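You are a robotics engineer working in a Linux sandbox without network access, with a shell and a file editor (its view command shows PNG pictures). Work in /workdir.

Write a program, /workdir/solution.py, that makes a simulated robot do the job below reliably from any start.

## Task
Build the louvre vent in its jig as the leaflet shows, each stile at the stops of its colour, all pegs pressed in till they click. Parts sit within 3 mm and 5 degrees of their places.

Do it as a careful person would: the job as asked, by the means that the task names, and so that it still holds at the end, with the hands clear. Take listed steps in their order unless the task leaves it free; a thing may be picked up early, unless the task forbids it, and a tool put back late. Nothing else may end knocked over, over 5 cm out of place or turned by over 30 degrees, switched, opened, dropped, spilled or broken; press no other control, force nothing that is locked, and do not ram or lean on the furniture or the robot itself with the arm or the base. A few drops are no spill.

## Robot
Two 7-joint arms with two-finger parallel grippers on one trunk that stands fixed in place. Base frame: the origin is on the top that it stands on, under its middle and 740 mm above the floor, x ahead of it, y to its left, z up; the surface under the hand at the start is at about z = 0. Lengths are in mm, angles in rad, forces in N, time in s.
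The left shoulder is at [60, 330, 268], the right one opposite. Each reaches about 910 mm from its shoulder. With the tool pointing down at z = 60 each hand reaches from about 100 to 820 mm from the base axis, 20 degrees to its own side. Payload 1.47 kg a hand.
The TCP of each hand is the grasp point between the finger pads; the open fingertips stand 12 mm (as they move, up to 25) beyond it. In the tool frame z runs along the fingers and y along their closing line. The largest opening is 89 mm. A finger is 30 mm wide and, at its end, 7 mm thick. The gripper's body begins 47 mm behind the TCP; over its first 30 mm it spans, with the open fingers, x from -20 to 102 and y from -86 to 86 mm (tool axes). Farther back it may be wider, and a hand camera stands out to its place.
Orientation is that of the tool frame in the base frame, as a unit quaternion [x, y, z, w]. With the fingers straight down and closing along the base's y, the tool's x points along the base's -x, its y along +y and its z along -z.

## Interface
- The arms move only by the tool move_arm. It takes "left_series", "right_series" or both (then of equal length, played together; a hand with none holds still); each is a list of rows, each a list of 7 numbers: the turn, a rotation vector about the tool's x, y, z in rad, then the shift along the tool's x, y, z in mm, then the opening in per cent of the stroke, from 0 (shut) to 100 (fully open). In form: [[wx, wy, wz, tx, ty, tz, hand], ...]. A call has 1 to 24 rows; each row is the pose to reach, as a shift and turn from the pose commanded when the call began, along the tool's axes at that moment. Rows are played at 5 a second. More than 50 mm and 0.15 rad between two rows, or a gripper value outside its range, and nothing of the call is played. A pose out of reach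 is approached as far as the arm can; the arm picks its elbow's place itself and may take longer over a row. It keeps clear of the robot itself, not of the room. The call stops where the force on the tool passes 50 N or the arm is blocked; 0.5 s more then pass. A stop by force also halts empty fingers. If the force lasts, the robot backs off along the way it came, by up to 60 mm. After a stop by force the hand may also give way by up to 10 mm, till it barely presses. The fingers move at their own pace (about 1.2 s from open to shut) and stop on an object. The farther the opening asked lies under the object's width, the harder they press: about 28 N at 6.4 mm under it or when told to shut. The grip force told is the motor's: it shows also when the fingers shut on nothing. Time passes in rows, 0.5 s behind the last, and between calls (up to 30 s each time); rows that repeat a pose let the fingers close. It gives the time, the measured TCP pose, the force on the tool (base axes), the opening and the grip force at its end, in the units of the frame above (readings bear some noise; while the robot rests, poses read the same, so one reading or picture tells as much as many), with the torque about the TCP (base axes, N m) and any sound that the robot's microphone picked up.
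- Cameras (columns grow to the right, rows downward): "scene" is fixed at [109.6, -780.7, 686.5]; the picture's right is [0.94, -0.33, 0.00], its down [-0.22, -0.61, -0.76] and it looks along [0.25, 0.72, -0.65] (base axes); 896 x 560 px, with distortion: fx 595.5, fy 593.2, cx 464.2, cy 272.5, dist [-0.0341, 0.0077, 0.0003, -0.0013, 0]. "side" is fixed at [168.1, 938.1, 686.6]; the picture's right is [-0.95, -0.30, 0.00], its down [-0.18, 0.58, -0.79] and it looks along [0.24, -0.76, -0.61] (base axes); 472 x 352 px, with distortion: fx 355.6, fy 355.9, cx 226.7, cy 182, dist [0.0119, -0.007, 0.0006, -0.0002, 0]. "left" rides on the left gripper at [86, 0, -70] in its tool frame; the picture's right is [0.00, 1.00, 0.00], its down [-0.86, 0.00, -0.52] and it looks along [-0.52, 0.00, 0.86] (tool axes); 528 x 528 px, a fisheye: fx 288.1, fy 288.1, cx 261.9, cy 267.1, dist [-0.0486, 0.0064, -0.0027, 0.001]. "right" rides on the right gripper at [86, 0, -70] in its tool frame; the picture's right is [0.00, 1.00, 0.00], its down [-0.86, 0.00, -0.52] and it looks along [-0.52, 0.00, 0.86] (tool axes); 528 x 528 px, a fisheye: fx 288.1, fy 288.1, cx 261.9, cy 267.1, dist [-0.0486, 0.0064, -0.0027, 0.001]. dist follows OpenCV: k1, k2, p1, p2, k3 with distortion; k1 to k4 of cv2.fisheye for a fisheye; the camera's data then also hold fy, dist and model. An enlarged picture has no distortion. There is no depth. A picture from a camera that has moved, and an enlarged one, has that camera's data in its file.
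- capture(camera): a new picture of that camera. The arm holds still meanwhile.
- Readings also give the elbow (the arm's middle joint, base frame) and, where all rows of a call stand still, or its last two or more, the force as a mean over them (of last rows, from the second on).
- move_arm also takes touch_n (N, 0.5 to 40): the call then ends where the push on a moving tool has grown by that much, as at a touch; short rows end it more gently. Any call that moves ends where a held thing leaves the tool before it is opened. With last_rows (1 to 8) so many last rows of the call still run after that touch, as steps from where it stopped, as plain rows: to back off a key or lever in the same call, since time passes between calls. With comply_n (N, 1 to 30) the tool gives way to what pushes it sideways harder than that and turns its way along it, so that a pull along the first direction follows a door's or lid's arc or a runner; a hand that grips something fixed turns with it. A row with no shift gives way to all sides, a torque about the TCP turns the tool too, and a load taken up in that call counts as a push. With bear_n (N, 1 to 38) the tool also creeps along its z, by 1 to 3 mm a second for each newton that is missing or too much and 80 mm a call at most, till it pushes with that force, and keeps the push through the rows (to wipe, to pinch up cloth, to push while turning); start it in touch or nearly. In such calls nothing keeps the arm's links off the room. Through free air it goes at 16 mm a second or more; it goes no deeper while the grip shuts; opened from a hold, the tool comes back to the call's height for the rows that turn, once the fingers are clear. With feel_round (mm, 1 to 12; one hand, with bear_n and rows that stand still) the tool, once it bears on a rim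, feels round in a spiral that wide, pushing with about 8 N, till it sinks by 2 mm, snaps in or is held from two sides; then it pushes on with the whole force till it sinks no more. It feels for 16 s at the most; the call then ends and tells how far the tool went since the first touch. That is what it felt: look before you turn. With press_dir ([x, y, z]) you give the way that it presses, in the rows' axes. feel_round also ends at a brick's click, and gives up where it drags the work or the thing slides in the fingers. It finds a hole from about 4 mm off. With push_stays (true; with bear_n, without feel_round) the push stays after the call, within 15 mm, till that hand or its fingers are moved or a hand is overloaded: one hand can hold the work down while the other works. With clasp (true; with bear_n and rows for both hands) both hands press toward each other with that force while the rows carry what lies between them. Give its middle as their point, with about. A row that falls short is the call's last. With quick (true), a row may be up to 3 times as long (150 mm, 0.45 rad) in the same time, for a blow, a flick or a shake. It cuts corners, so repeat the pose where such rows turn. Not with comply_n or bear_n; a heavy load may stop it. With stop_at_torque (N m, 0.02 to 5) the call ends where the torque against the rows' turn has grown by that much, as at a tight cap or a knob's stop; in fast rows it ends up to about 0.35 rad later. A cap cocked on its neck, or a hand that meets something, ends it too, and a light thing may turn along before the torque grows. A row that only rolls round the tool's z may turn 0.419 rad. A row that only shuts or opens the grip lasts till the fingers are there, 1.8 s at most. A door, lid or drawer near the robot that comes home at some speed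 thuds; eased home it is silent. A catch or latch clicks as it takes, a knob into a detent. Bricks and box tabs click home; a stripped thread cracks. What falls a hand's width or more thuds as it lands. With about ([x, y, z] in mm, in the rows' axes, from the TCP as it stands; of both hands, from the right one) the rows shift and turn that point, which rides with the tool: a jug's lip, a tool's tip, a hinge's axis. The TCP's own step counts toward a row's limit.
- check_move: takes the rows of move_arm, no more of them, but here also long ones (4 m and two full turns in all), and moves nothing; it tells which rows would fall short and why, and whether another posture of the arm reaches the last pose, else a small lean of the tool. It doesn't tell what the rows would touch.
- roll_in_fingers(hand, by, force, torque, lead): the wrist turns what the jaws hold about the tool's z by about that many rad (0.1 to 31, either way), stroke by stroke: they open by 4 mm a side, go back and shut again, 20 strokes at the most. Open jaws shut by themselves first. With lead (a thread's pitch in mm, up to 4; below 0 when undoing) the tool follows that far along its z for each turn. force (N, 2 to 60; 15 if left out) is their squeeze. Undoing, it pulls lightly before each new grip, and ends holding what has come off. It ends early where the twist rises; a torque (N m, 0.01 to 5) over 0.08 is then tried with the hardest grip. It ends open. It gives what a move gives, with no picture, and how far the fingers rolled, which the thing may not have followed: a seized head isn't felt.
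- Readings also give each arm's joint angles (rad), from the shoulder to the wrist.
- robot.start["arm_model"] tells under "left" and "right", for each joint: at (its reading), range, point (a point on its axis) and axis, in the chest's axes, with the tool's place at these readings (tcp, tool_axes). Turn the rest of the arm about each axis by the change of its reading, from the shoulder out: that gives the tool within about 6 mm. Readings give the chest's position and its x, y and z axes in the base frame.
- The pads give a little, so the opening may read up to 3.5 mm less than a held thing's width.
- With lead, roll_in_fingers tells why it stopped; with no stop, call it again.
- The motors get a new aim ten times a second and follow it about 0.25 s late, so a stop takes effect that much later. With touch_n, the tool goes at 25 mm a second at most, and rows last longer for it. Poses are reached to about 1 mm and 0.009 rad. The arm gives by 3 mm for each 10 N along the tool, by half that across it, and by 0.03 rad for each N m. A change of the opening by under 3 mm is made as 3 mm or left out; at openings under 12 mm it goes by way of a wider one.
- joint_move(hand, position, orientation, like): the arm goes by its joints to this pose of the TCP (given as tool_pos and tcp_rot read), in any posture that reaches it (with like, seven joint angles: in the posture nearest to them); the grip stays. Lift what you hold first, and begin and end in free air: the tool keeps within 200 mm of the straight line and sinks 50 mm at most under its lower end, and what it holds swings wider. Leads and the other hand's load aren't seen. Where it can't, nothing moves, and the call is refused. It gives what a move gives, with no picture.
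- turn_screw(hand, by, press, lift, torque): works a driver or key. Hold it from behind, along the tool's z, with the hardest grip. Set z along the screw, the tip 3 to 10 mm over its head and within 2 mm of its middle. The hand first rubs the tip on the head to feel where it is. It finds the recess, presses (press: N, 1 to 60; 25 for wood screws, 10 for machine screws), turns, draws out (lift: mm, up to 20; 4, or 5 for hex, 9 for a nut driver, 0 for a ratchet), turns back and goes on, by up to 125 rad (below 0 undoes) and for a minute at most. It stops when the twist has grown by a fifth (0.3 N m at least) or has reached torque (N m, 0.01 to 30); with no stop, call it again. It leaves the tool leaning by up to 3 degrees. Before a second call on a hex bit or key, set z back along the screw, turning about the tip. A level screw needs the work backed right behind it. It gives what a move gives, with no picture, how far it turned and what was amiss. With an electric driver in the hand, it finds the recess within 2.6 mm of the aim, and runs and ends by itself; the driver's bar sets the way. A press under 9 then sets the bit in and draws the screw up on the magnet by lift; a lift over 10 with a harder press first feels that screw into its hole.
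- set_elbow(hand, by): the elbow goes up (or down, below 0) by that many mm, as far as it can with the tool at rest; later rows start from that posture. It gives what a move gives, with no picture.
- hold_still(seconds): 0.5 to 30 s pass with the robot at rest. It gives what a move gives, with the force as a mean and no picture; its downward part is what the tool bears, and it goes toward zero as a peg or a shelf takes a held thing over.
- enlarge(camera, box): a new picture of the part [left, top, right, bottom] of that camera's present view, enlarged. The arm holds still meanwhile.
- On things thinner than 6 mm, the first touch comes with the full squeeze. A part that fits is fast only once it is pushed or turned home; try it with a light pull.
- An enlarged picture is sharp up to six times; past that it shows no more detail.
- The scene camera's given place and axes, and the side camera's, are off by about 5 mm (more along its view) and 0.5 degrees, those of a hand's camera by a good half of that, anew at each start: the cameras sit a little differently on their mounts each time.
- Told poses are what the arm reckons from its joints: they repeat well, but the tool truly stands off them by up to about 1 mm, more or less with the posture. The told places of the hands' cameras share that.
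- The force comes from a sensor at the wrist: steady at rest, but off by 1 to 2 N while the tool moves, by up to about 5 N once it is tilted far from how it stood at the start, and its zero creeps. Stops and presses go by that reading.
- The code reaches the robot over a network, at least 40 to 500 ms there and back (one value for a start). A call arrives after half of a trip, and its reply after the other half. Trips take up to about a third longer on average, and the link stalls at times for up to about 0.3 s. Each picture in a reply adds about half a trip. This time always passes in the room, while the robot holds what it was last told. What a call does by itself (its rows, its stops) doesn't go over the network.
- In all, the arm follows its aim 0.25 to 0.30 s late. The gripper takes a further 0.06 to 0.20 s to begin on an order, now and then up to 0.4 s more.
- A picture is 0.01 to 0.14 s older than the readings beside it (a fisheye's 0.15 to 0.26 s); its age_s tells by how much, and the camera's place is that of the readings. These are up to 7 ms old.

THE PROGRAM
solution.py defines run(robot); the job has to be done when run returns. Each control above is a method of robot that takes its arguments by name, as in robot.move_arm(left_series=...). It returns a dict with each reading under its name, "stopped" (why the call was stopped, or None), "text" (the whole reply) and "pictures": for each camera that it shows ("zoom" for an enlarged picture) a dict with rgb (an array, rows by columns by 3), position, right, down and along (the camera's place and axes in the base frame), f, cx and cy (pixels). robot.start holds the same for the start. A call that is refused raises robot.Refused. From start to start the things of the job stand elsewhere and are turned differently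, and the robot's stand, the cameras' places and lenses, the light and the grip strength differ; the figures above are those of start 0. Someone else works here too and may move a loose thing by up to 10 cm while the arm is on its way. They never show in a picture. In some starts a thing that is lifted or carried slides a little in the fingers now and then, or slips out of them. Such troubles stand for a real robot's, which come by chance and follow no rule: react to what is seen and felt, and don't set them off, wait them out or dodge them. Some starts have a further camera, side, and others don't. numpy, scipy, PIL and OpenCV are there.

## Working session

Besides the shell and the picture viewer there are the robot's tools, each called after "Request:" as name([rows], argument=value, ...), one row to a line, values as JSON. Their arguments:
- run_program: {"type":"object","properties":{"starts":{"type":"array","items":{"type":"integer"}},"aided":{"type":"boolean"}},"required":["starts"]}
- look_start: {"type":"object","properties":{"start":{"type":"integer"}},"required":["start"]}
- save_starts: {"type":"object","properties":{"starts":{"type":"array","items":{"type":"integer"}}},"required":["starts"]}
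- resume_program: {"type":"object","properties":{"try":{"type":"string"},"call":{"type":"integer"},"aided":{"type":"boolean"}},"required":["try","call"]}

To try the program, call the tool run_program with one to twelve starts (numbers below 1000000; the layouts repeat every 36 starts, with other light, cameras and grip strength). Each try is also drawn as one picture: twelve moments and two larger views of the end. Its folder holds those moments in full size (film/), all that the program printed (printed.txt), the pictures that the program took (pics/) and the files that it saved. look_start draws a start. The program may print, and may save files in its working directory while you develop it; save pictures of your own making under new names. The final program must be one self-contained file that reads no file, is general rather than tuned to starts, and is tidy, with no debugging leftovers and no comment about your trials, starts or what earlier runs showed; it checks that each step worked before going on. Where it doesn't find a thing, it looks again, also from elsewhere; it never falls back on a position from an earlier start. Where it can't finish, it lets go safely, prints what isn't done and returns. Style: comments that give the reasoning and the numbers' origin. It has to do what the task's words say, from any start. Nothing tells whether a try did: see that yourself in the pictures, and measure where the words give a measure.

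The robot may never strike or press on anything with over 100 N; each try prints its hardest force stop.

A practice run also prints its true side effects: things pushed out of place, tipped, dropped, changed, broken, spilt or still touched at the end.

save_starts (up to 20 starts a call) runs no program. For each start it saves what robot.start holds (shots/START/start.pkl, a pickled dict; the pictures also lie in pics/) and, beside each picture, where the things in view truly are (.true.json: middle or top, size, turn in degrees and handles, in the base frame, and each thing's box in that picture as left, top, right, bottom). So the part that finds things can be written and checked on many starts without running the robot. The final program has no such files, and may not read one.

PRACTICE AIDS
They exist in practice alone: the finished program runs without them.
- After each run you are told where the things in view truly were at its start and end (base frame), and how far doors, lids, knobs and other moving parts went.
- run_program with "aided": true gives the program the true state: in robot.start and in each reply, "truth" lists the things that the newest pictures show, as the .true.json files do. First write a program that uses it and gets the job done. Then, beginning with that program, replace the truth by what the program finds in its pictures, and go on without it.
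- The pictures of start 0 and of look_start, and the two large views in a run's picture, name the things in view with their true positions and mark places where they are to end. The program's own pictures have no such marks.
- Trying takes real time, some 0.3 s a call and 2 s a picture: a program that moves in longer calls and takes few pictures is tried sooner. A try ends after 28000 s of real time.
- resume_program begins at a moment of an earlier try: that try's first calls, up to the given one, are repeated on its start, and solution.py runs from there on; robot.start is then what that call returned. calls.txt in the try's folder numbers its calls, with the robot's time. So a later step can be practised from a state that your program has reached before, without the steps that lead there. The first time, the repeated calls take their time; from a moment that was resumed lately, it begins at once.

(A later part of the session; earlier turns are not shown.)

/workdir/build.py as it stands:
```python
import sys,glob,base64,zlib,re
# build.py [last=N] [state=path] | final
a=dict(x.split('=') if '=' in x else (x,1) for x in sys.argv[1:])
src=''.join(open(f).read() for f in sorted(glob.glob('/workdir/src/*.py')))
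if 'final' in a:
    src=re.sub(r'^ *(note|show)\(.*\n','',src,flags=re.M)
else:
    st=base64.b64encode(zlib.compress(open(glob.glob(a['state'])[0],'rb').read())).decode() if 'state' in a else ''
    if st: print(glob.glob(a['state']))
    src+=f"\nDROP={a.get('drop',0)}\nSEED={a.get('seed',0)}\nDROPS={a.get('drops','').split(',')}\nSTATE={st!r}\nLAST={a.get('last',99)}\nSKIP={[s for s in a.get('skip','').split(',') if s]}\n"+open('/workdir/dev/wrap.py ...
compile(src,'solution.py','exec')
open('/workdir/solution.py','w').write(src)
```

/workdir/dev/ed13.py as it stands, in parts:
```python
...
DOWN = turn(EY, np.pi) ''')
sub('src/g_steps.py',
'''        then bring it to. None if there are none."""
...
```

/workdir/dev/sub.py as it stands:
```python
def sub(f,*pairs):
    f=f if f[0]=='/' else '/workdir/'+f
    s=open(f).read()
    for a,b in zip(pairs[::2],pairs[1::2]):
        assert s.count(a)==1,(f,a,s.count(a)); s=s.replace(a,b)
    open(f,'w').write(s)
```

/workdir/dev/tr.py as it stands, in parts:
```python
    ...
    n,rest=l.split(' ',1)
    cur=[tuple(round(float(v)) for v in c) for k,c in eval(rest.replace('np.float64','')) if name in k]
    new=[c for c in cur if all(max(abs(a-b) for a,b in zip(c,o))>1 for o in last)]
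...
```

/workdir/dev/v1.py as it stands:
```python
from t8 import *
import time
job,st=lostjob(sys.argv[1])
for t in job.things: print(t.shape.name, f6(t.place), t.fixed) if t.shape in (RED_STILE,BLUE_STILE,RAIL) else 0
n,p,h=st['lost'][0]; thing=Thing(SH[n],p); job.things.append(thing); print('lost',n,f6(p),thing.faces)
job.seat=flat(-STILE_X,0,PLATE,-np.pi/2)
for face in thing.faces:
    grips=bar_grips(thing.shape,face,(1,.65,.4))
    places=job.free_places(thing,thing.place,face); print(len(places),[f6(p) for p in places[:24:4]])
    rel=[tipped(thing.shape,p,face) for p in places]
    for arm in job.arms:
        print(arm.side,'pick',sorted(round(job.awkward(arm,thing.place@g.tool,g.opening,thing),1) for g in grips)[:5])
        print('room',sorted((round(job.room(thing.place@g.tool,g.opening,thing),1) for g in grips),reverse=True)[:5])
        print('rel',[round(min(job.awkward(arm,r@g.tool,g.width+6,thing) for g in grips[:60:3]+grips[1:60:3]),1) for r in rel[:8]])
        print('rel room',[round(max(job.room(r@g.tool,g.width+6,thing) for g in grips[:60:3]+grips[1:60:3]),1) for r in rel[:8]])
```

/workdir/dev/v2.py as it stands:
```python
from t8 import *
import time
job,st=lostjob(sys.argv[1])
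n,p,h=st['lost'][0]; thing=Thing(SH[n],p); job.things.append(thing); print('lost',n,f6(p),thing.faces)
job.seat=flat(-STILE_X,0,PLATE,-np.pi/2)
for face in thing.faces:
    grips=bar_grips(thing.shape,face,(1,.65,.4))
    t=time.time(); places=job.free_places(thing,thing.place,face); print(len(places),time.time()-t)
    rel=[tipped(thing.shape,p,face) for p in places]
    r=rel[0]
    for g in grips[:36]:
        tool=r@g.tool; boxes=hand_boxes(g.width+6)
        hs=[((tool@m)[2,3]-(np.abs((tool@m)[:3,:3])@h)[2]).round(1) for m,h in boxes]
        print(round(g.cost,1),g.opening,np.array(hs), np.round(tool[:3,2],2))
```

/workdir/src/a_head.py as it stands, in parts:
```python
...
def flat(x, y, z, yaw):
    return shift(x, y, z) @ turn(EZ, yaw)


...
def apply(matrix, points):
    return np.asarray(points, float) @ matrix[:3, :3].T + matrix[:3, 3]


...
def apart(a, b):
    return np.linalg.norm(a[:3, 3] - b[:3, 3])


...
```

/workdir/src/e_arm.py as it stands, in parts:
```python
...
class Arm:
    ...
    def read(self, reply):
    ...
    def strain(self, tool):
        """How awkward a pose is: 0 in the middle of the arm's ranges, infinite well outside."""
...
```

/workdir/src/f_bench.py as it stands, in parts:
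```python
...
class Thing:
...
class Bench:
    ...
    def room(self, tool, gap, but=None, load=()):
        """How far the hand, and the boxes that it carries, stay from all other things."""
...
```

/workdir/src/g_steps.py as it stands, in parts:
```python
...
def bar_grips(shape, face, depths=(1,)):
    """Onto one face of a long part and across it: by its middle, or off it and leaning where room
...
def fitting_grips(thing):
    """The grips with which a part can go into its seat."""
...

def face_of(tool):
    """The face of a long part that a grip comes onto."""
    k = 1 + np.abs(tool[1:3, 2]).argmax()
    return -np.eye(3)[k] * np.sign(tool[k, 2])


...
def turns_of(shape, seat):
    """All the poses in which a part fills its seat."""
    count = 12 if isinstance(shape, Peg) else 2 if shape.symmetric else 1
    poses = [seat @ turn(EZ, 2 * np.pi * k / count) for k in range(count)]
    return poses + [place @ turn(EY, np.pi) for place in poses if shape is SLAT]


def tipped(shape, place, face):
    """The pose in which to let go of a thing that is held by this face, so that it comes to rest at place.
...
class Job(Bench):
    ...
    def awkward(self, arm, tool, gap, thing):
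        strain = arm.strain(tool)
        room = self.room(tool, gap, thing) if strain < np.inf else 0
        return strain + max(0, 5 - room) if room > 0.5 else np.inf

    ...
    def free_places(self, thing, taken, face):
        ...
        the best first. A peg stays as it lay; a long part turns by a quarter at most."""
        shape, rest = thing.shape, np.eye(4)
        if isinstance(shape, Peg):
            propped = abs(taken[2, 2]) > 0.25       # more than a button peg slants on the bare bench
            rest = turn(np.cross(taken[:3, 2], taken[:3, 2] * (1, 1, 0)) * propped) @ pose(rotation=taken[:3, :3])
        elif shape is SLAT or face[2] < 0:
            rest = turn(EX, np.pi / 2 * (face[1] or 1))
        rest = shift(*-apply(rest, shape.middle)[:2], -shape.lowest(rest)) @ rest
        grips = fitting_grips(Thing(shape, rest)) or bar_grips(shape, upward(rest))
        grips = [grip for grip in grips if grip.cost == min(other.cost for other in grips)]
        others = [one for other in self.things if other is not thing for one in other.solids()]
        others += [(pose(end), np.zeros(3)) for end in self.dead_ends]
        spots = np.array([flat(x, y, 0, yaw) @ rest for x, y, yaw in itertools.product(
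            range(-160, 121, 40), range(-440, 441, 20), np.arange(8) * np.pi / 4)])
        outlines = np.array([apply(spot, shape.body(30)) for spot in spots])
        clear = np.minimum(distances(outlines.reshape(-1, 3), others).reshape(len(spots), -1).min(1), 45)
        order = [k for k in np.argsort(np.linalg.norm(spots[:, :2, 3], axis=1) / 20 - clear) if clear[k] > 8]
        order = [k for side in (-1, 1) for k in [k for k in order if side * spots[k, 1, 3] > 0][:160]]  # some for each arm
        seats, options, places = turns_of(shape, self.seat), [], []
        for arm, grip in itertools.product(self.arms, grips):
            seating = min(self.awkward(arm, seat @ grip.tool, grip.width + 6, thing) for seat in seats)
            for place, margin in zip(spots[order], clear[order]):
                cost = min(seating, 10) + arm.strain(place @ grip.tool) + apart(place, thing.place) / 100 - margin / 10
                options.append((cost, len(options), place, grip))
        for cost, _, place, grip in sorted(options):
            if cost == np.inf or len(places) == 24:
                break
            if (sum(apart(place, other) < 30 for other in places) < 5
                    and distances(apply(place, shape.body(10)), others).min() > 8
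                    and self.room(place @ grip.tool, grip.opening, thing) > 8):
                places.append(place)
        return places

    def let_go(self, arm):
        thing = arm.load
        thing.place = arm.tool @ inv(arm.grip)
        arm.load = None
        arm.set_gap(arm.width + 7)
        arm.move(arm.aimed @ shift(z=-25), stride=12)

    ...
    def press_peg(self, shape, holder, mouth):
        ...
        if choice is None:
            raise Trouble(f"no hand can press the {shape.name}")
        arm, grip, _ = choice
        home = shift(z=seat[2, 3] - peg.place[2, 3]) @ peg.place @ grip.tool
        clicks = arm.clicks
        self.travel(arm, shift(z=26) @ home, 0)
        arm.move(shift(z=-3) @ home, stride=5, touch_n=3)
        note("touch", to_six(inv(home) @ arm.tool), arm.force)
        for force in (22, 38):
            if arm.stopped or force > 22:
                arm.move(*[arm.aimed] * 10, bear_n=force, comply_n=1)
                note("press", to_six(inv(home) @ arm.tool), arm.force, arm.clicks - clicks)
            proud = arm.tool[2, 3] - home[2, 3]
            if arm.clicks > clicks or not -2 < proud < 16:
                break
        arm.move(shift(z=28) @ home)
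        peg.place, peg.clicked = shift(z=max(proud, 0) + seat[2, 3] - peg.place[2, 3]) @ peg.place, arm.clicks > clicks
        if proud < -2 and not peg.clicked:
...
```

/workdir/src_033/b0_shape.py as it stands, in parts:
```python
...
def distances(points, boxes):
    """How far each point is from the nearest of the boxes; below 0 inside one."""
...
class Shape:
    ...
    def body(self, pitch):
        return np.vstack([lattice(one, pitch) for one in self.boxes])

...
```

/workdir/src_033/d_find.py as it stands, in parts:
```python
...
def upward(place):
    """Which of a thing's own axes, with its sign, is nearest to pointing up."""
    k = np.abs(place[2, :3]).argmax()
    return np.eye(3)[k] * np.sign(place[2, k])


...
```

```bash
cd /workdir/dev && cat > ed14.py <<'EOF'
from sub import sub
sub('src/g_steps.py',
'''        grips = fitting_grips(Thing(shape, rest)) or bar_grips(shape, upward(rest))
        grips = [grip for grip in grips if grip.cost == min(other.cost for other in grips)]
''','''        grips = plainest(fitting_grips(Thing(shape, rest)) or bar_grips(shape, upward(rest)))
        holds = grips if isinstance(shape, Peg) else plainest(bar_grips(shape, face))       # to lay it down with
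''',
'''        for cost, _, place, grip in sorted(options):
            if cost == np.inf or len(places) == 24:
                break
            if (sum(apart(place, other) < 30 for other in places) < 5
                    and distances(apply(place, shape.body(10)), others).min() > 8
                    and self.room(place @ grip.tool, grip.opening, thing) > 8):
                places.append(place)
''','''        for cost, _, place, grip in sorted(options):
            if cost == np.inf or len(places) == 24:
                break
            if (sum(apart(place, other) < 30 for other in places) < 5
                    and not any(np.allclose(place, other) for other in places)
                    and any(self.awkward(arm, tipped(shape, place, face) @ hold.tool, hold.width + 7, thing) < 8
                            for arm, hold in itertools.product(self.arms, holds))
                    and self.room(place @ grip.tool, grip.opening, thing) > 8):
                places.append(place)
''',
'''        outlines = np.array([apply(spot, shape.body(30)) for spot in spots])
''','''        outlines = np.array([apply(spot, shape.body(20)) for spot in spots])
''',
'''def face_of(tool):''','''def plainest(grips):
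    return [grip for grip in grips if grip.cost == min(other.cost for other in grips)]


def face_of(tool):''')
EOF
python3 ed14.py && cd .. && python3 build.py && cd dev && time python3 v1.py ../runs/033_start45/lost04_184.pkl | sed 's/np.float64//g'; python3 v2.py ../runs/033_start45/lost04_184.pkl | head -3
```

```text
blue stile <[-0.3 -0.1 -3.2] [ -24.4 -254.3    0.2]> False
rail <[  0.3   0.6 173.3] [ -47.8 -322.1   -0.5]> False
rail <[  0.2   0.3 143.4] [  63.  -440.6   -1.1]> False
lost red stile <[89.2  7.4  6.8] [ -13.4 -172.7   15.4]> [array([0., 1., 0.])]
2 ['<[0. 0. 0.] [-160. -180.    0.]>']
right pick [(0.0), (0.0), (0.0), (0.0), (0.0)]
room [(16.9), (16.9), (15.3), (15.3), (14.9)]
rel [(0.7), inf]
rel room [(8.5), (8.5)]
left pick [(1.2), (1.2), (1.2), (1.2), (1.2)]
room [(16.9), (16.9), (15.3), (15.3), (14.9)]
rel [(2.5), (0.1)]
rel room [(8.5), (8.5)]
lost red stile <[89.2  7.4  6.8] [ -13.4 -172.7   15.4]> [array([0., 1., 0.])]
2 10.220427513122559
2.0 54.0 [49.1  3.2 54.6  2.7 68.1  5.8  7.6 43.4 57.4 48.9 25.5 93.3 75.9] [ 0.   -0.87 -0.5 ]
real	0m22.673s
user	0m26.173s
sys	0m0.221s
```

```bash
cd /workdir/dev && grep -n "def free_places" -A42 ../src/g_steps.py
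```

```text
305:    def free_places(self, thing, taken, face):
306-        """Places on the bare bench where the thing can lie, and from which it can go to its seat,
307-        the best first. A peg stays as it lay; a long part turns by a quarter at most."""
308-        shape, rest = thing.shape, np.eye(4)
309-        if isinstance(shape, Peg):
310-            propped = abs(taken[2, 2]) > 0.25       # more than a button peg slants on the bare bench
311-            rest = turn(np.cross(taken[:3, 2], taken[:3, 2] * (1, 1, 0)) * propped) @ pose(rotation=taken[:3, :3])
312-        elif shape is SLAT or face[2] < 0:
313-            rest = turn(EX, np.pi / 2 * (face[1] or 1))
314-        rest = shift(*-apply(rest, shape.middle)[:2], -shape.lowest(rest)) @ rest
315-        grips = plainest(fitting_grips(Thing(shape, rest)) or bar_grips(shape, upward(rest)))
316-        holds = grips if isinstance(shape, Peg) else plainest(bar_grips(shape, face))       # to lay it down with
317-        others = [one for other in self.things if other is not thing for one in other.solids()]
318-        others += [(pose(end), np.zeros(3)) for end in self.dead_ends]
319-        spots = np.array([flat(x, y, 0, yaw) @ rest for x, y, yaw in itertools.product(
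320-            range(-160, 121, 40), range(-440, 441, 20), np.arange(8) * np.pi / 4)])
321-        outlines = np.array([apply(spot, shape.body(20)) for spot in spots])
322-        clear = np.minimum(distances(outlines.reshape(-1, 3), others).reshape(len(spots), -1).min(1), 45)
323-        order = [k for k in np.argsort(np.linalg.norm(spots[:, :2, 3], axis=1) / 20 - clear) if clear[k] > 8]
324-        order = [k for side in (-1, 1) for k in [k for k in order if side * spots[k, 1, 3] > 0][:160]]  # some for each arm
325-        seats, options, places = turns_of(shape, self.seat), [], []
326-        for arm, grip in itertools.product(self.arms, grips):
327-            seating = min(self.awkward(arm, seat @ grip.tool, grip.width + 6, thing) for seat in seats)
328-            for place, margin in zip(spots[order], clear[order]):
329-                cost = min(seating, 10) + arm.strain(place @ grip.tool) + apart(place, thing.place) / 100 - margin / 10
330-                options.append((cost, len(options), place, grip))
331-        for cost, _, place, grip in sorted(options):
332-            if cost == np.inf or len(places) == 24:
333-                break
334-            if (sum(apart(place, other) < 30 for other in places) < 5
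335-                    and not any(np.allclose(place, other) for other in places)
336-                    and any(self.awkward(arm, tipped(shape, place, face) @ hold.tool, hold.width + 7, thing) < 8
337-                            for arm, hold in itertools.product(self.arms, holds))
338-                    and self.room(place @ grip.tool, grip.opening, thing) > 8):
339-                places.append(place)
340-        return places
341-
342-    def let_go(self, arm):
343-        thing = arm.load
344-        thing.place = arm.tool @ inv(arm.grip)
345-        arm.load = None
346-        arm.set_gap(arm.width + 7)
347-        arm.move(arm.aimed @ shift(z=-25), stride=12)
```

```bash
cd /workdir/dev && cat > ed15.py <<'EOF'
s=open('/workdir/src/g_steps.py').read()
a=s.index("        spots = np.array([flat(x, y, 0, yaw) @ rest"); b=s.index("    def let_go(self, arm):")
s=s[:a]+'''        spots = np.array([flat(x, y, 0, yaw) @ rest for x, y, yaw in itertools.product(
            range(-200, 121, 40), range(-440, 441, 20), np.arange(8) * np.pi / 4)])
        outlines = np.array([apply(spot, shape.body(20)) for spot in spots])
        clear = np.minimum(distances(outlines.reshape(-1, 3), others).reshape(len(spots), -1).min(1), 45)
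        seats, options, places = turns_of(shape, self.seat), [], []
        seating = [(min(10, *(self.awkward(arm, seat @ grip.tool, grip.width + 6, thing) for seat in seats)), arm, grip)
                   for arm, grip in itertools.product(self.arms, grips)]
        for place, margin in zip(spots[clear > 8], clear[clear > 8]):
            costs = [cost + arm.strain(place @ grip.tool) for cost, arm, grip in seating]
            cost = min(costs) + apart(place, thing.place) / 100 - margin / 10
            options.append((cost, len(options), place, seating[np.argmin(costs)][2]))
        for cost, _, place, grip in sorted(options):
            if (cost < np.inf and sum((place[1, 3] > 0) == (other[1, 3] > 0) for other in places) < 12      # some for each arm
                    and sum(apart(place, other) < 30 for other in places) < 5
                    and any(self.awkward(arm, tipped(shape, place, face) @ hold.tool, hold.width + 7, thing) < 8
                            for arm, hold in itertools.product(self.arms, holds))
                    and self.room(place @ grip.tool, grip.opening, thing) > 8):
                places.append(place)
        return places

'''+s[b:]
open('/workdir/src/g_steps.py','w').write(s)
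EOF
python3 ed15.py && cd .. && python3 build.py && cd dev && time python3 v1.py ../runs/033_start45/lost04_184.pkl | sed 's/np.float64//g'; python3 v2.py ../runs/033_start45/lost04_184.pkl | head -2; ls ../runs/033_start{37,38,40,42,45}/*.pkl | sed 's/.*runs\///' | tr '\n' ' '
```

```text
blue stile <[-0.3 -0.1 -3.2] [ -24.4 -254.3    0.2]> False
rail <[  0.3   0.6 173.3] [ -47.8 -322.1   -0.5]> False
rail <[  0.2   0.3 143.4] [  63.  -440.6   -1.1]> False
lost red stile <[89.2  7.4  6.8] [ -13.4 -172.7   15.4]> [array([0., 1., 0.])]
7 ['<[ 0.  0. 90.] [-200.  120.    0.]>', '<[ 0.  0. 90.] [-200.  140.    0.]>']
right pick [(0.0), (0.0), (0.0), (0.0), (0.0)]
room [(16.9), (16.9), (15.3), (15.3), (14.9)]
rel [(3.9), (0.7), (9.4), (9.1), (4.4), inf, (4.0)]
rel room [(8.5), (8.5), (8.5), (8.5), (8.5), (8.5), (8.5)]
left pick [(1.2), (1.2), (1.2), (1.2), (1.2)]
room [(16.9), (16.9), (15.3), (15.3), (14.9)]
rel [(6.0), (2.5), (4.3), (4.6), (5.6), (0.1), (5.4)]
rel room [(8.5), (8.5), (8.5), (8.5), (8.5), (8.5), (8.5)]
lost red stile <[89.2  7.4  6.8] [ -13.4 -172.7   15.4]> [array([0., 1., 0.])]
7 7.026421070098877
033_start37/lost05_139.pkl 033_start37/lost25_1103.pkl 033_start37/lost25_1219.pkl 033_start37/lost25_1335.pkl 033_start37/lost25_1449.pkl 033_start37/lost25_1570.pkl 033_start37/lost25_1688.pkl 033_start37/lost25_1800.pkl 033_start37/lost25_875.pkl 033_start37/lost25_989.pkl 033_start37/state00_0.pkl 033_start37/state01_0.pkl 033_start37/state02_75.pkl 033_start37/state03_79.pkl 033_start37/state04_109.pkl 033_start37/state05_131.pkl 033_start37/state06_179.pkl 033_start37/state07_221.pkl 033_start37/state08_265.pkl 033_start37/state09_315.pkl 033_start37/state10_366.pkl 033_start37/state11_418.pkl 033_start37/state12_439.pkl 033_start37/state13_461.pkl 033_start37/state14_492.pkl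 033_start37/state15_528.pkl 033_start37/state16_547.pkl 033_start37/state17_566.pkl 033_start37/state18_575.pkl 033_start37/state19_592.pkl 033_start37/state20_607.pkl 033_start37/state21_615.pkl 033_start37/state22_638.pkl 033_start37/state23_663.pkl 033_start37/state24_707.pkl 033_start37/state25_749.pkl 033_start38/lost06_184.pkl 033_start38/lost07_272.pkl 033_start38/lost08_371.pkl 033_start38/lost08_407.pkl 033_start38/lost08_429.pkl 033_start38/lost09_1042.pkl 033_start38/lost09_671.pkl 033_start38/lost09_719.pkl 033_start38/lost09_753.pkl 033_start38/lost09_788.pkl 033_start38/lost09_826.pkl 033_start38/lost09_866.pkl 033_start38/lost09_917.pkl 033_start38/lost09_983.pkl 033_start38/lost10_1203.pkl 033_start38/lost10_1245.pkl 033_start38/lost10_1285.pkl 033_start38/lost10_1321.pkl 033_start38/lost10_1361.pkl 033_start38/lost10_1394.pkl 033_start38/lost10_1427.pkl 033_start38/lost10_1459.pkl 033_start38/state00_0.pkl 033_start38/state01_0.pkl 033_start38/state02_76.pkl 033_start38/state03_80.pkl 033_start38/state04_111.pkl 033_start38/state05_133.pkl 033_start38/state06_162.pkl 033_start38/state07_232.pkl 033_start38/state08_323.pkl 033_start38/state09_570.pkl 033_start38/state10_1101.pkl 033_start40/lost09_345.pkl 033_start40/state00_0.pkl 033_start40/state01_0.pkl 033_start40/state02_74.pkl 033_start40/state03_78.pkl 033_start40/state04_109.pkl 033_start40/state05_131.pkl 033_start40/state06_160.pkl 033_start40/state07_201.pkl 033_start40/state08_245.pkl 033_start40/state09_297.pkl 033_start40/state10_386.pkl 033_start40/state11_438.pkl 033_start40/state12_459.pkl 033_start40/state13_482.pkl 033_start40/state14_515.pkl 033_start40/state15_536.pkl 033_start40/state16_556.pkl 033_start40/state17_582.pkl 033_start40/state18_590.pkl 033_start40/state19_606.pkl 033_start40/state20_614.pkl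 033_start40/state21_633.pkl 033_start40/state22_655.pkl 033_start40/state23_679.pkl 033_start40/state24_700.pkl 033_start40/state25_753.pkl 033_start42/lost10_395.pkl 033_start42/lost30_1001.pkl 033_start42/lost30_1268.pkl 033_start42/lost30_1414.pkl 033_start42/lost30_843.pkl 033_start42/state00_0.pkl 033_start42/state01_0.pkl 033_start42/state02_75.pkl 033_start42/state03_79.pkl 033_start42/state04_108.pkl 033_start42/state05_130.pkl 033_start42/state06_159.pkl 033_start42/state07_202.pkl 033_start42/state08_248.pkl 033_start42/state09_298.pkl 033_start42/state10_347.pkl 033_start42/state11_439.pkl 033_start42/state12_460.pkl 033_start42/state13_492.pkl 033_start42/state14_524.pkl 033_start42/state15_545.pkl 033_start42/state16_565.pkl 033_start42/state17_585.pkl 033_start42/state18_593.pkl 033_start42/state19_610.pkl 033_start42/state20_619.pkl 033_start42/state21_637.pkl 033_start42/state22_660.pkl 033_start42/state23_682.pkl 033_start42/state24_727.pkl 033_start42/state25_753.pkl 033_start42/state26_775.pkl 033_start42/state27_814.pkl 033_start42/state28_822.pkl 033_start42/state29_829.pkl 033_start42/state30_836.pkl 033_start45/lost04_124.pkl 033_start45/lost04_137.pkl 033_start45/lost04_157.pkl 033_start45/lost04_184.pkl 033_start45/lost04_201.pkl 033_start45/lost04_217.pkl 033_start45/lost04_233.pkl 033_start45/lost04_249.pkl 033_start45/lost04_265.pkl 033_start45/state00_0.pkl 033_start45/state01_0.pkl 033_start45/state02_77.pkl 033_start45/state03_81.pkl 033_start45/state04_111.pkl 
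real	0m20.278s
user	0m24.051s
sys	0m0.247s
```

```bash
cd /workdir && python3 build.py last=6 state='runs/033_start45/lost04_157.pkl'
```

```text
['runs/033_start45/lost04_157.pkl']
```

Request:
resume_program(try="033_start45", call=157, aided=true)

```text
start 45: the program ran to its end; ended at 366 s after 76 calls; force stops 0; side effects: none; picture: runs/034_start45/film.png
truly, at the start (base frame, mm): red-marked stile middle [361.0, -179.0, 20.0], turned 0.0 degrees; lapped rail middle [318.0, -307.0, 20.0], turned -97.0 degrees; cover bead middle [361.0, 396.0, 6.0], turned 2.0 degrees; blue-marked stile middle [341.0, -238.0, 20.0], turned -4.0 degrees; lapped rail middle [428.0, -425.0, 20.0], turned -127.0 degrees; cover bead middle [245.0, 468.0, 6.0], turned -10.0 degrees; louvre slat middle [353.0, 327.0, 30.0], turned 73.0 degrees; louvre slat middle [351.0, 297.0, 30.0], turned 73.0 degrees; louvre slat middle [350.0, 267.0, 30.0], turned 73.0 degrees; louvre slat middle [348.0, 237.0, 30.0], turned 73.0 degrees; louvre slat middle [347.0, 207.0, 30.0], turned 73.0 degrees; corner peg middle [472.0, 336.0, 35.0], turned -89.0 degrees; button peg middle [542.0, 389.0, 6.0], turned 31.0 degrees; corner peg middle [472.0, 302.0, 35.0], turned -89.0 degrees; button peg middle [697.0, 229.0, 6.0], turned 59.0 degrees; corner peg middle [473.0, 268.0, 35.0], turned -89.0 degrees
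truly, at the end (base frame, mm): red-marked stile middle [274.0, 16.0, 32.0], turned -90.0 degrees; lapped rail middle [318.0, -307.0, 20.0], turned -97.0 degrees; cover bead middle [361.0, 396.0, 6.0], turned 2.0 degrees; blue-marked stile middle [456.0, 15.0, 32.0], turned -90.0 degrees; lapped rail middle [428.0, -425.0, 20.0], turned -127.0 degrees; cover bead middle [245.0, 468.0, 6.0], turned -10.0 degrees; louvre slat middle [353.0, 327.0, 30.0], turned 73.0 degrees; louvre slat middle [351.0, 297.0, 30.0], turned 73.0 degrees; louvre slat middle [350.0, 267.0, 30.0], turned 73.0 degrees; louvre slat middle [348.0, 237.0, 30.0], turned 73.0 degrees; louvre slat middle [347.0, 207.0, 30.0], turned 73.0 degrees; corner peg middle [472.0, 336.0, 35.0], turned -89.0 degrees; button peg middle [542.0, 389.0, 6.0], turned 31.0 degrees; corner peg middle [472.0, 302.0, 35.0], turned -89.0 degrees; button peg middle [697.0, 229.0, 6.0], turned 59.0 degrees; corner peg middle [473.0, 268.0, 35.0], turned -89.0 degrees
[182] red stile: the red stile had to be turned over
[233] end 6 slat 1 228s cpu 112s
```

```bash
cd /workdir && python3 build.py state='runs/033_start37/state23_663.pkl'
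```

```text
['runs/033_start37/state23_663.pkl']
```

Request:
resume_program(try="033_start37", call=663, aided=true)

```text
start 37: the program ran to its end; ended at 1460 s after 214 calls; force stops 0; side effects: none; picture: runs/035_start37/film.png
truly, at the start (base frame, mm): red-marked stile middle [319.0, -197.0, 20.0], turned -4.0 degrees; lapped rail middle [286.0, -345.0, 20.0], turned 94.0 degrees; cover bead middle [503.0, 403.0, 6.0], turned -2.0 degrees; blue-marked stile middle [347.0, -257.0, 20.0], turned -1.0 degrees; lapped rail middle [408.0, -412.0, 20.0], turned -93.0 degrees; cover bead middle [271.0, 523.0, 6.0], turned -49.0 degrees; louvre slat middle [320.0, 340.0, 30.0], turned 76.0 degrees; louvre slat middle [320.0, 310.0, 30.0], turned 76.0 degrees; louvre slat middle [320.0, 280.0, 30.0], turned 76.0 degrees; louvre slat middle [320.0, 250.0, 30.0], turned 76.0 degrees; louvre slat middle [320.0, 220.0, 30.0], turned 76.0 degrees; corner peg middle [472.0, 331.0, 35.0], turned -90.0 degrees; button peg middle [661.0, 226.0, 6.0], turned -37.0 degrees; corner peg middle [472.0, 297.0, 35.0], turned -90.0 degrees; button peg middle [562.0, 325.0, 6.0], turned -41.0 degrees; corner peg middle [472.0, 263.0, 35.0], turned -90.0 degrees
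truly, at the end (base frame, mm): red-marked stile middle [274.0, 15.0, 32.0], turned -90.0 degrees; lapped rail middle [365.0, -102.0, 32.0], turned 90.0 degrees; cover bead middle [274.0, 15.0, 58.0], turned -90.0 degrees; blue-marked stile middle [456.0, 16.0, 32.0], turned -90.0 degrees; lapped rail middle [364.0, 132.0, 32.0], turned -90.0 degrees; cover bead middle [456.0, 15.0, 58.0], turned 90.0 degrees; louvre slat middle [364.0, -57.0, 33.0], turned 90.0 degrees; louvre slat middle [365.0, -21.0, 33.0], turned 90.0 degrees; louvre slat middle [365.0, 15.0, 33.0], turned 90.0 degrees; louvre slat middle [364.0, 51.0, 33.0], turned 90.0 degrees; louvre slat middle [365.0, 87.0, 33.0], turned 90.0 degrees; corner peg middle [273.0, 132.0, 43.0], turned -150.0 degrees; button peg middle [455.0, -38.0, 57.0], turned -161.0 degrees; corner peg middle [455.0, 133.0, 43.0], turned -120.0 degrees; button peg middle [455.0, 70.0, 57.0], turned -107.0 degrees; corner peg middle [455.0, -101.0, 43.0], turned -169.0 degrees
[818] button peg: the button peg was not gripped
[877] end 30 button peg 642s cpu 62s
```

```bash
cd /workdir && grep -v "true-est" runs/035_start37/notes.txt | cut -c1-170 | tail -75; python3 build.py state='runs/033_start40/state23_679.pkl'
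```

```text
[682] take <[  0.3 148.6  -0.1] [-18.1   0.1  46.6]> (np.float64(16.0), np.float64(26.0), 0.0, 0)
[686] confirm button peg left 0.68 <[ 0.1 -0.3  0.1] [ 2.4  0.4 -1.1]>
[688] confirm button peg left 0.70 <[0.1 0.5 0. ] [-1.   0.1  0.8]>
[694] held 0.80 <[-0.3 -0.4 -0. ] [ 0.5  0.6 -0.6]>
[694] sight 0.76 <[0.1 0.2 0.1] [-0.2 -0.2  0.5]>
[694] holder 0.78 <[ 0. -0.  0.] [-0.  0. -0.]>
[696] in 17.22 <[-0.2  0.3 -0.2] [  0.2  -0.1 -12.1]> [ 0.1 -0.7  0.3]
[699] in 17.22 <[ 0.3 -0.2  0.3] [ -0.1   0.1 -12. ]> [-0.1 -0.5  0.4]
[702] in 17.22 <[-0.1  0.1 -0.2] [  0.4  -0.3 -17. ]> [-0.4  0.8  4.2]
[706] ===== 24 button peg 125s
[711] touch <[ 0.1 -0.3 -0. ] [-0.4  0.  -8. ]> [-0.1 -0.7  0. ]
[712] press <[ 0.6 -0.4  0.2] [0.  0.7 1.2]> [-1.9  3.1 22.4] 1
[713] ===== 25 button peg 148s
[715] take <[  0.1 101.   -0.1] [-17.    0.   34.7]> (np.float64(16.0), np.float64(26.0), 0.0, 2)
[719] confirm button peg left 0.63 <[-0.1 -0.3 -0. ] [ 0.6 -0.2 -0. ]>
[721] confirm button peg left 0.67 <[-0.   0.3  0. ] [-0.1  0.1  0. ]>
[732] take <[  0.1 149.8  -0. ] [-17.7   0.   47. ]> (np.float64(16.0), np.float64(26.0), 0.0, 0)
[736] confirm button peg left 0.70 <[ 0.7  1.  -0.3] [ 1.4 -1.1 -2.5]>
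[738] confirm button peg left 0.67 <[0.  0.5 0. ] [-0.4 -0.1  0.9]>
[748] held 0.78 <[-0.7 -0.3 -0. ] [0.3 0.  0.7]>
[748] sight 0.60 <[ 0.2  0.4 -0.5] [-2.1 -0.4 -0.6]>
[748] holder 0.74 <[ 0.   0.  -0.1] [ 0.3  0.2 -0.1]>
[750] in 16.23 <[ 0.  -0.2 -0. ] [ -0.2   0.2 -11.3]> [ 0.4 -0.7  0.7]
[753] in 16.23 <[-0.  0. -0.] [ -0.2  -0.1 -15.9]> [-0.5 -0.6  2.8]
[757] ===== 26 button peg 263s
[762] touch <[0.4 0.  0.1] [-0.6  0.3 -8.3]> [ 0.1 -0.6  0. ]
[763] press <[ 0.3 -0.3  0.1] [-0.8 -0.5  1.2]> [-1.8  2.1 21.6] 1
[764] ===== 27 button peg 288s
[766] take <[ -0.3 148.5   0.1] [-18.1  -0.1  46.6]> (np.float64(16.0), np.float64(26.0), 0.0, 0)
[772] confirm button peg left 0.72 <[-0.1 -0.4  0. ] [ 0.6 -0.2  0.7]>
[774] confirm button peg left 0.66 <[-0.   0.5 -0. ] [-0.4  0.1  0.4]>
[781] held 0.85 <[ 1.1  0.9 -0. ] [-0.2  0.3  0.9]>
[781] sight 0.53 <[ 0.  -0.2  0.1] [ 0.5 -0.4 -0. ]>
[781] holder 0.77 <[0. 0. 0.] [-0.2  0.  -0. ]>
[783] in 15.85 <[ 0.1 -0.  -0. ] [  0.3   0.2 -12.1]> [-0.4 -1.   0.2]
[786] in 15.85 <[-0.1 -0.1  0.1] [ -0.4  -0.2 -11.4]> [-0.3 -1.   0.7]
[789] in 15.85 <[-0.1 -0.1  0.1] [ -0.4  -0.2 -11.7]> [-0.1 -1.1  0.9]
[792] in 15.85 <[-0.1 -0.1  0.1] [ -0.4   0.2 -11.9]> [-0.5 -1.2  0.9]
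[795] in 15.85 <[-0.1 -0.1  0.2] [ -0.   -0.4 -16.3]> [-1.1 -0.9  3.6]
[799] ===== 28 button peg 412s
[805] touch <[ 0.1 -0.2  0.2] [ 0.2  0.7 -7.9]> [-0.2 -1.  -0.1]
[806] press <[-0.2 -0.1  0.1] [-0.3  2.   1.3]> [-3.7  0.2 21.8] 1
[807] ===== 29 button peg 441s
[809] take <[ 20.3 115.2  23.2] [-19.2  -3.3  41.6]> (np.float64(16.0), np.float64(27.0), 4.2, 2)
[813] confirm button peg left 0.62 <[0.5 0.6 0. ] [-2.6 -1.1  2.1]>
[815] confirm button peg left 0.64 <[-0.2 -0.1 -0. ] [-0.1  0.2 -0.3]>
[818] !! button peg: the button peg was not gripped
[822] cand button peg [296.54 209.76   5.52] 0.75 1.00 1.00
[822] cand button peg [123.73  55.09   7.11] 0.60 0.90 1.00
[822] cand button peg [125.93  -5.68   7.53] 0.48 1.00 1.00
[822] cand button peg [297.44 205.11   5.91] 0.50 1.00 1.00
[822] cand button peg [385.82  61.59   6.34] 0.55 1.00 1.00
[822] cand button peg [ 38.22 150.02   6.86] 0.55 0.84 1.00
[823] close [295.7  209.24   6.  ] 0.72
[823] cand button peg [126.23 136.48   8.28] 0.48 1.00 1.00
[823] cand button peg [124.95  36.76   8.35] 0.48 1.00 1.00
[823] cand button peg [127.06 -20.83   7.66] 0.55 1.00 1.00
[823] cand button peg [161.85 313.15   7.94] 0.45 1.00 1.00
[823] cand button peg [127.69  76.04   7.96] 0.49 1.00 1.00
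[823] cand button peg [111.97 151.6    8.54] 0.52 1.00 1.00
[825] take <[-137.9   -0.2 -115.5] [-19.2  -0.   22.8]> (np.float64(16.0), np.float64(26.0), 1.5, 2)
[829] confirm button peg left 0.70 <[ 0.1 -0.1 -0. ] [ 0.3 -0.3 -1.6]>
[831] confirm button peg left 0.57 <[ 0.6 -0.8 -0. ] [-1.   0.1  0.8]>
[841] take <[ -0.2 148.8   0. ] [-18.   -0.   46.7]> (np.float64(16.0), np.float64(26.0), 0.0, 0)
[846] confirm button peg left 0.71 <[0.1 0.  0.3] [ 2.3 -1.3 -0.4]>
[848] confirm button peg left 0.64 <[-0.   0.5 -0. ] [-1.  -0.   0.7]>
[856] held 0.75 <[0.1 0.  0. ] [ 0.6 -0.3 -0.2]>
[856] sight 0.72 <[-0.1 -0.2  0.1] [ 0.7  0.4 -1. ]>
[856] holder 0.78 <[0.  0.  0.1] [ 0.5  0.1 -0.1]>
[858] in 16.29 <[-0.   0.1  0.3] [ -0.4   0.  -16. ]> [-0.6 -0.5  3.1]
[862] ===== 30 button peg 601s
[868] touch <[ 0.2  0.2 -0. ] [-0.   0.1 -7.5]> [ 0.  -1.6 -0.1]
[869] press <[-1.1 -0.1 -0. ] [-0.3  1.5  1.4]> [-2.   0.  21.2] 1
[870] ===== ALL DONE
[877] !! end 30 button peg 642s cpu 62s
['runs/033_start40/state23_679.pkl']
```

Request:
resume_program(try="033_start40", call=679, aided=true)

```text
start 40: the program ran to its end; ended at 1267 s after 160 calls; force stops 0; side effects: none; picture: runs/036_start40/film.png
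truly, at the start (base frame, mm): red-marked stile middle [336.0, -202.0, 20.0], turned 0.0 degrees; lapped rail middle [313.0, -346.0, 20.0], turned -84.0 degrees; cover bead middle [348.0, 389.0, 6.0], turned -5.0 degrees; blue-marked stile middle [422.0, -267.0, 20.0], turned -7.0 degrees; lapped rail middle [413.0, -445.0, 20.0], turned 93.0 degrees; cover bead middle [368.0, 480.0, 6.0], turned 18.0 degrees; louvre slat middle [329.0, 323.0, 30.0], turned 75.0 degrees; louvre slat middle [328.0, 293.0, 30.0], turned 75.0 degrees; louvre slat middle [328.0, 263.0, 30.0], turned 75.0 degrees; louvre slat middle [328.0, 233.0, 30.0], turned 75.0 degrees; louvre slat middle [327.0, 203.0, 30.0], turned 75.0 degrees; corner peg middle [472.0, 331.0, 35.0], turned -90.0 degrees; button peg middle [565.0, 368.0, 6.0], turned 15.0 degrees; corner peg middle [472.0, 297.0, 35.0], turned -90.0 degrees; button peg middle [537.0, 296.0, 8.0], turned 170.0 degrees; corner peg middle [472.0, 263.0, 35.0], turned -90.0 degrees
truly, at the end (base frame, mm): red-marked stile middle [274.0, 16.0, 32.0], turned -90.0 degrees; lapped rail middle [365.0, -102.0, 32.0], turned -90.0 degrees; cover bead middle [274.0, 15.0, 58.0], turned -90.0 degrees; blue-marked stile middle [456.0, 15.0, 32.0], turned -90.0 degrees; lapped rail middle [365.0, 132.0, 32.0], turned 90.0 degrees; cover bead middle [456.0, 15.0, 58.0], turned -90.0 degrees; louvre slat middle [366.0, -57.0, 33.0], turned 90.0 degrees; louvre slat middle [365.0, -21.0, 33.0], turned 90.0 degrees; louvre slat middle [366.0, 15.0, 33.0], turned 90.0 degrees; louvre slat middle [366.0, 51.0, 33.0], turned 90.0 degrees; louvre slat middle [365.0, 87.0, 33.0], turned 90.0 degrees; corner peg middle [456.0, 132.0, 43.0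], turned -122.0 degrees; button peg middle [456.0, 69.0, 57.0], turned -109.0 degrees; corner peg middle [274.0, 133.0, 43.0], turned -148.0 degrees; button peg middle [456.0, -39.0, 57.0], turned 130.0 degrees; corner peg middle [456.0, -102.0, 43.0], turned -85.0 degrees
[785] button peg: the button peg had to be drawn into the open
[839] end 30 button peg 556s cpu 58s
```

```bash
cd /workdir; for s in 36 48; do echo == $s; grep -n -i "force" runs/033_start$s/log.txt | cut -c1-330 | head -5; cat runs/033_start$s/printed.txt | head -20; done
```

```text
== 36
138:138 move_arm left {'left_series': 1} 1.7s 177.7 [ 383.9 -178.8   43.4] [-0.4  1.1  0.3] 32.0 [ 0.57  0.76  0.54  1.62 -0.48  0.91  1.24] None {'left_mean force': [-0.39, 0.87, 0.33], 'right_mean force': [-0.01, -0.1, -0.01]}
144:144 move_arm left {'left_series': 6, 'touch_n': 14} 2.2s 187.4 [275.   15.4  61.3] [-0.2  0.5 -1.6] 32.0 [-0.11  0.05  1.07  2.57 -0.08  0.54 -0.55] stopped in row 6 (left hand): the force on the tool changed by as much as was asked; the commanded pose now lies on the row's line, as far along as the tool got {'stopped in row
145:145 move_arm left {'left_series': 1} 1.2s 188.6 [274.8  14.5  60.4] [-0.4  0.4  0.1] 39.6 [-0.1   0.06  1.07  2.57 -0.11  0.55 -0.52] None {'left_mean force': [-0.22, 0.44, -0.54], 'right_mean force': [-0.03, -0.02, -0.2]}
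159:159 move_arm left {'left_series': 1} 1.7s 206.6 [ 339.7 -241.4   43.5] [-0.4  0.3  0.1] 32.0 [ 1.    0.79  0.16  1.45 -0.14  0.92  1.25] None {'left_mean force': [-0.42, 0.36, 0.18], 'right_mean force': [0.01, -0.07, -0.22]}
166:166 move_arm left {'left_series': 1} 2.0s 218.9 [456.3  15.5  55.6] [-0.5  0.5  0. ] 39.6 [ 0.38  0.39  0.3   2.1  -0.19  0.67 -0.77] None {'left_mean force': [-0.52, 0.47, -0.32], 'right_mean force': [0.06, -0.09, -0.22]}
[416] rail: the rail slipped out of the fingers
[453] rail: the rail did not come between the fingers
[862] end 30 button peg 1691s cpu 145s
== 48
122:122 move_arm left {'left_series': 1} 1.5s 147.2 [ 330.8 -185.9   43.3] [ 0.2 -1.   0.5] 32.1 [ 0.67  0.68  0.5   1.73 -0.41  0.85  1.2 ] None {'left_mean force': [0.29, -0.79, 0.66], 'right_mean force': [-0.32, 0.38, -0.38]}
129:129 move_arm left {'left_series': 1} 2.0s 157.8 [274.2  15.7  55.3] [ 0.1 -0.8  0.4] 39.6 [ 0.17  0.06  0.79  2.57 -0.1   0.53 -0.53] None {'left_mean force': [0.1, -0.8, 0.0], 'right_mean force': [-0.33, 0.35, -0.31]}
150:150 move_arm right {'right_series': 1} 1.8s 183.8 [ 374.  -257.8   43.1] [-2.6 -0.5  4.9] 32.1 [-0.13 -0.09  0.37  2.78  0.08  0.45  0.18] None {'left_mean force': [0.04, -0.47, 0.56], 'right_mean force': [-0.33, 0.36, 0.04]}
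179:179 move_arm right {'right_series': 1} 1.2s 278.0 [445.1 -83.4  66.9] [-0.5  0.8 -0.2] 40.0 [ 0.42  0.2   0.16  2.33 -0.14  0.57 -1.78] None {'left_mean force': [-0.08, -0.37, 0.77], 'right_mean force': [-0.32, 0.37, 0.0]}
200:200 move_arm right {'right_series': 1} 1.4s 330.1 [402.8 -87.4  73.7] [0.  0.8 0.3] 32.1 [ 0.39  0.14  0.25  2.35 -0.16  0.72  1.54] None {'left_mean force': [-0.31, -0.56, 0.78], 'right_mean force': [-0.08, 0.36, 0.19]}
[154] blue stile: the blue stile slipped out of the fingers
[180] blue stile: the blue stile slipped out of the fingers
[208] blue stile: the blue stile had to be turned over
[235] blue stile: the blue stile had to be turned over
[325] slat 2: the slat is not in the fingers as it was
[352] slat 2: the slat slipped out of the fingers
[372] slat 2: the slat slipped out of the fingers
[612] rail: the rail slipped out of the fingers
[895] button peg: the button peg slipped out of the fingers
[1009] end 30 button peg 2317s cpu 468s
```

```bash
cd /workdir && for s in 36 48; do echo == $s; grep -o "^[0-9]* move_arm.\{0,330\}" runs/033_start$s/log.txt | grep "stopped" | grep -v "as much as was asked" | cut -c1-330 | head -8; done
```

```text
== 36
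416 move_arm right {'right_series': 7} 2.3s 608.8 [ 372.9 -140.7  139.4] [ 0.2 -0.4 -0.4] 0.0 [ 0.09 -0.2   0.43  2.5   0.15  0.88  0.42] stopped in row 7 (right hand): the held thing left the tool; the commanded pose is now the measured one {'stopped in row 7 (right hand)': 'the held thing left the tool; the commanded pose is n
583 move_arm left {'left_series': 10, 'bear_n': 38, 'comply_n': 1} 4.0s 901.2 [ 274.7 -102.    94.5] [ 0.2 -0.1  0.4] 0.0 [ 0.58  0.27  0.54  2.17 -0.2   0.75  0.2 ] stopped in row 3 (left hand): the force on the tool passed its limit at 50 N (the readings are from after the stop); the commanded pose is now the measured one {'le
== 48
154 move_arm right {'right_series': 8} 2.2s 190.1 [443.2 -25.5 140. ] [-0.1  0.3 -0.4] 0.0 [-0.02  0.23  0.72  2.1  -0.19  0.89  2.16] stopped in row 7 (right hand): the held thing left the tool; the commanded pose is now the measured one {'stopped in row 7 (right hand)': 'the held thing left the tool; the commanded pose is now 
181 move_arm right {'right_series': 4} 0.4s 280.1 [445.4 -84.2 104.5] [-0.3  0.3 -0.5] 5.2 [ 0.41  0.11  0.18  2.31 -0.1   0.68 -1.82] stopped in row 1 (right hand): the held thing left the tool; the commanded pose is now the measured one {'stopped in row 1 (right hand)': 'the held thing left the tool; the commanded pose is now 
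352 move_arm left {'left_series': 3} 1.3s 613.6 [404.9 454.6  59.8] [-1.  -0.7  0.8] 26.7 [-0.18 -0.01 -0.17  2.62 -0.01  0.54 -0.35] stopped in row 3 (left hand): the held thing left the tool; the commanded pose is now the measured one {'stopped in row 3 (left hand)': 'the held thing left the tool; the commanded pose is now the
372 move_arm left {'left_series': 11} 2.7s 663.0 [412.3 137.4 140.7] [-0.4 -0.4  1. ] 29.5 [ 0.26 -0.16  0.04  2.57  0.84  0.75 -0.34] stopped in row 11 (left hand): the held thing left the tool; the commanded pose is now the measured one {'stopped in row 11 (left hand)': 'the held thing left the tool; the commanded pose is now 
612 move_arm right {'right_series': 3} 0.9s 1027.5 [ 292.4 -404.4   89.6] [-0.3  0.3 -0.6] 0.0 [-0.22 -0.34 -0.07  2.79 -0.07  0.94 -0.07] stopped in row 3 (right hand): the held thing left the tool; the commanded pose is now the measured one {'stopped in row 3 (right hand)': 'the held thing left the tool; the commanded pose is 
773 move_arm right {'right_series': 10, 'bear_n': 38, 'comply_n': 1} 4.0s 1278.6 [273.8 133.2  94. ] [-0.4  0.2 -0.4] 0.0 [ 0.5   0.38  0.67  2.06 -0.34  0.8  -0.19] stopped in row 3 (right hand): the force on the tool passed its limit at 50 N (the readings are from after the stop); the commanded pose is now the measured one {'l
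793 move_arm left {'left_series': 10, 'bear_n': 38, 'comply_n': 1} 3.6s 1304.6 [458.  131.6  93.9] [-2.  -0.7  2.8] 0.0 [ 0.04  0.13  0.43  2.33 -0.1   0.69  1.06] stopped in row 2 (left hand): the force on the tool passed its limit at 50 N (the readings are from after the stop); the commanded pose is now the measured one {'left
895 move_arm left {'left_series': 18} 3.5s 1467.4 [481.9 466.   61.2] [-1.4 -1.2  1.4] 0.0 [-0.03  0.2  -0.28  2.34  0.1   0.61  1.62] stopped in row 18 (left hand): the held thing left the tool; the commanded pose is now the measured one {'stops so far': '2, the hardest at 50 N', 'stopped in row 18 (left hand)': 'the held thing
```

```bash
cd /workdir && grep -h "press <" runs/033_start{36,48}/notes.txt | cut -c1-120; grep -h "press <" runs/03[0-3]_start*/notes.txt | awk '{print $NF}' | sort | uniq -c; for n in 581 582 583 584; do grep "^$n " runs/033_start36/log.txt | cut -c1-700; done
```

```text
[582] press <[ 0.3  0.6 -0. ] [-0.1 -0.2 -3.8]> [-0.7  0.8 20.2] 0
[583] press <[ 0.1  0.2 -0. ] [-0.8 -0.1  0. ]> [ 0.2 -0.1  0.4] 1
[600] press <[ 0.2  0.7 -0. ] [ 0.2 -0.8 -1.2]> [-1.4 -1.1 22.4] 1
[615] press <[ 0.4 -0.1  0. ] [-0.1  0.2  1.7]> [-0.1  0.6 18.9] 1
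[622] press <[-0.  -0.1 -0.2] [ 1.1 -2.1  0.3]> [-0.2  0.7 21.8] 1
[825] press <[0.2 0.2 0.1] [-0.   1.3  0.5]> [-0.9  0.4 19.5] 1
[832] press <[ 0.3 -0.3 -0. ] [ 0.7 -1.   0.4]> [ 1.1  1.3 14.1] 1
[840] press <[-0.5  0.3  0.1] [ 0.7 -0.  -0.2]> [-2.5  0.6 21.2] 1
[856] press <[0.2 0.5 0.1] [ 0.1  0.7 -1.7]> [-1.9 -2.3 21.9] 1
[747] press <[ 0.1  0.4 -0.2] [3.  0.4 0.2]> [-1.8 -0.1 16.5] 1
[764] press <[-0.4  0.9 -0.3] [ 0.1 -0.6 -0.6]> [-2.2 -1.2 22. ] 1
[772] press <[-0.6  0.4 -0.1] [ 2.9  0.3 -4.6]> [-1.3 -0.4 21.4] 0
[773] press <[-0.6  0.1 -0. ] [ 1.8 -0.2 -0.6]> [-0.4  0.2 -0.4] 1
[792] press <[-0.6  0.7  0.2] [ 1.   1.6 -3.6]> [-2.4 -0.8 21.6] 0
[793] press <[-0.5  0.6  0.2] [0.7 1.  0.5]> [-2.  -0.7  2.8] 1
[971] press <[-0.   0.2  0.1] [-2.5  0.1 -0.5]> [-2.3 -0.8 10.8] 1
[978] press <[0.1 0.1 0. ] [-0.7 -0.   1.4]> [-3.7 -0.1 21.5] 1
[986] press <[-0.4 -0.4 -0.3] [ 2.2 -0.6 -2.5]> [-2.1  0.2 20.8] 0
[987] press <[-0.4  0.2 -0.2] [ 0.8 -1.1  1.3]> [-1.1  0.6 39.1] 1
[1003] press <[-0.1  0.   0. ] [-1.   0.7 -0. ]> [-0.8 -0.1 16.5] 1
     14 0
    127 1
581 move_arm left {'left_series': 6, 'touch_n': 3} 3.5s 897.2 [ 275.6 -102.3  105.5] [0.3 0.  1.1] 0.0 [ 0.58  0.25  0.55  2.15 -0.18  0.79  0.19] stopped in row 5 (left hand): the force on the tool changed by as much as was asked; the commanded pose now lies on the row's line, as far along as the tool got {'stopped in row 5 (left hand)': "the force on the tool changed by as much as was asked; the commanded pose now lies on the row's line, as far along as the tool got"}
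582 move_arm left {'left_series': 10, 'bear_n': 22, 'comply_n': 1} 9.7s 900.0 [ 275.2 -102.5   98.3] [-0.7  0.8 20.2] 0.0 [ 0.58  0.26  0.54  2.17 -0.2   0.76  0.2 ] None {'left_mean force': [-1.31, 2.4, 16.9], 'right_mean force': [0.09, -0.56, -0.67]}
583 move_arm left {'left_series': 10, 'bear_n': 38, 'comply_n': 1} 4.0s 901.2 [ 274.7 -102.    94.5] [ 0.2 -0.1  0.4] 0.0 [ 0.58  0.27  0.54  2.17 -0.2   0.75  0.2 ] stopped in row 3 (left hand): the force on the tool passed its limit at 50 N (the readings are from after the stop); the commanded pose is now the measured one {'left_mean force': [-1.49, 1.77, 23.24], 'right_mean force': [0.06, -0.58, -0.64], 'heard': 'snap', 'stops so far': '1, the hardest at 50 N', 'stopped in row 3 (left hand)': 'the force on the tool passed its limit at 50 N (the readings are from after the stop); the commanded pose is now the measured one'}
584 move_arm left {'left_series': 1} 2.9s 903.0 [ 275.4 -103.3  122.3] [0.1 0.2 0.1] 0.0 [ 0.57  0.21  0.56  2.14 -0.15  0.83  0.17] None {'stops so far': '1, the hardest at 50 N'}
```

```bash
cd /workdir && python3 - <<'EOF'
import sys; sys.path.insert(0,'dev')
from sub import sub
sub('src/g_steps.py','''        for force in (22, 38):
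''','''        for force in (22, 30, 38):      # in steps: the more is missing, the harder the peg comes home
''')
EOF
python3 build.py && rm -rf src_037 && cp -r src src_037
```

```text
(no output)
```

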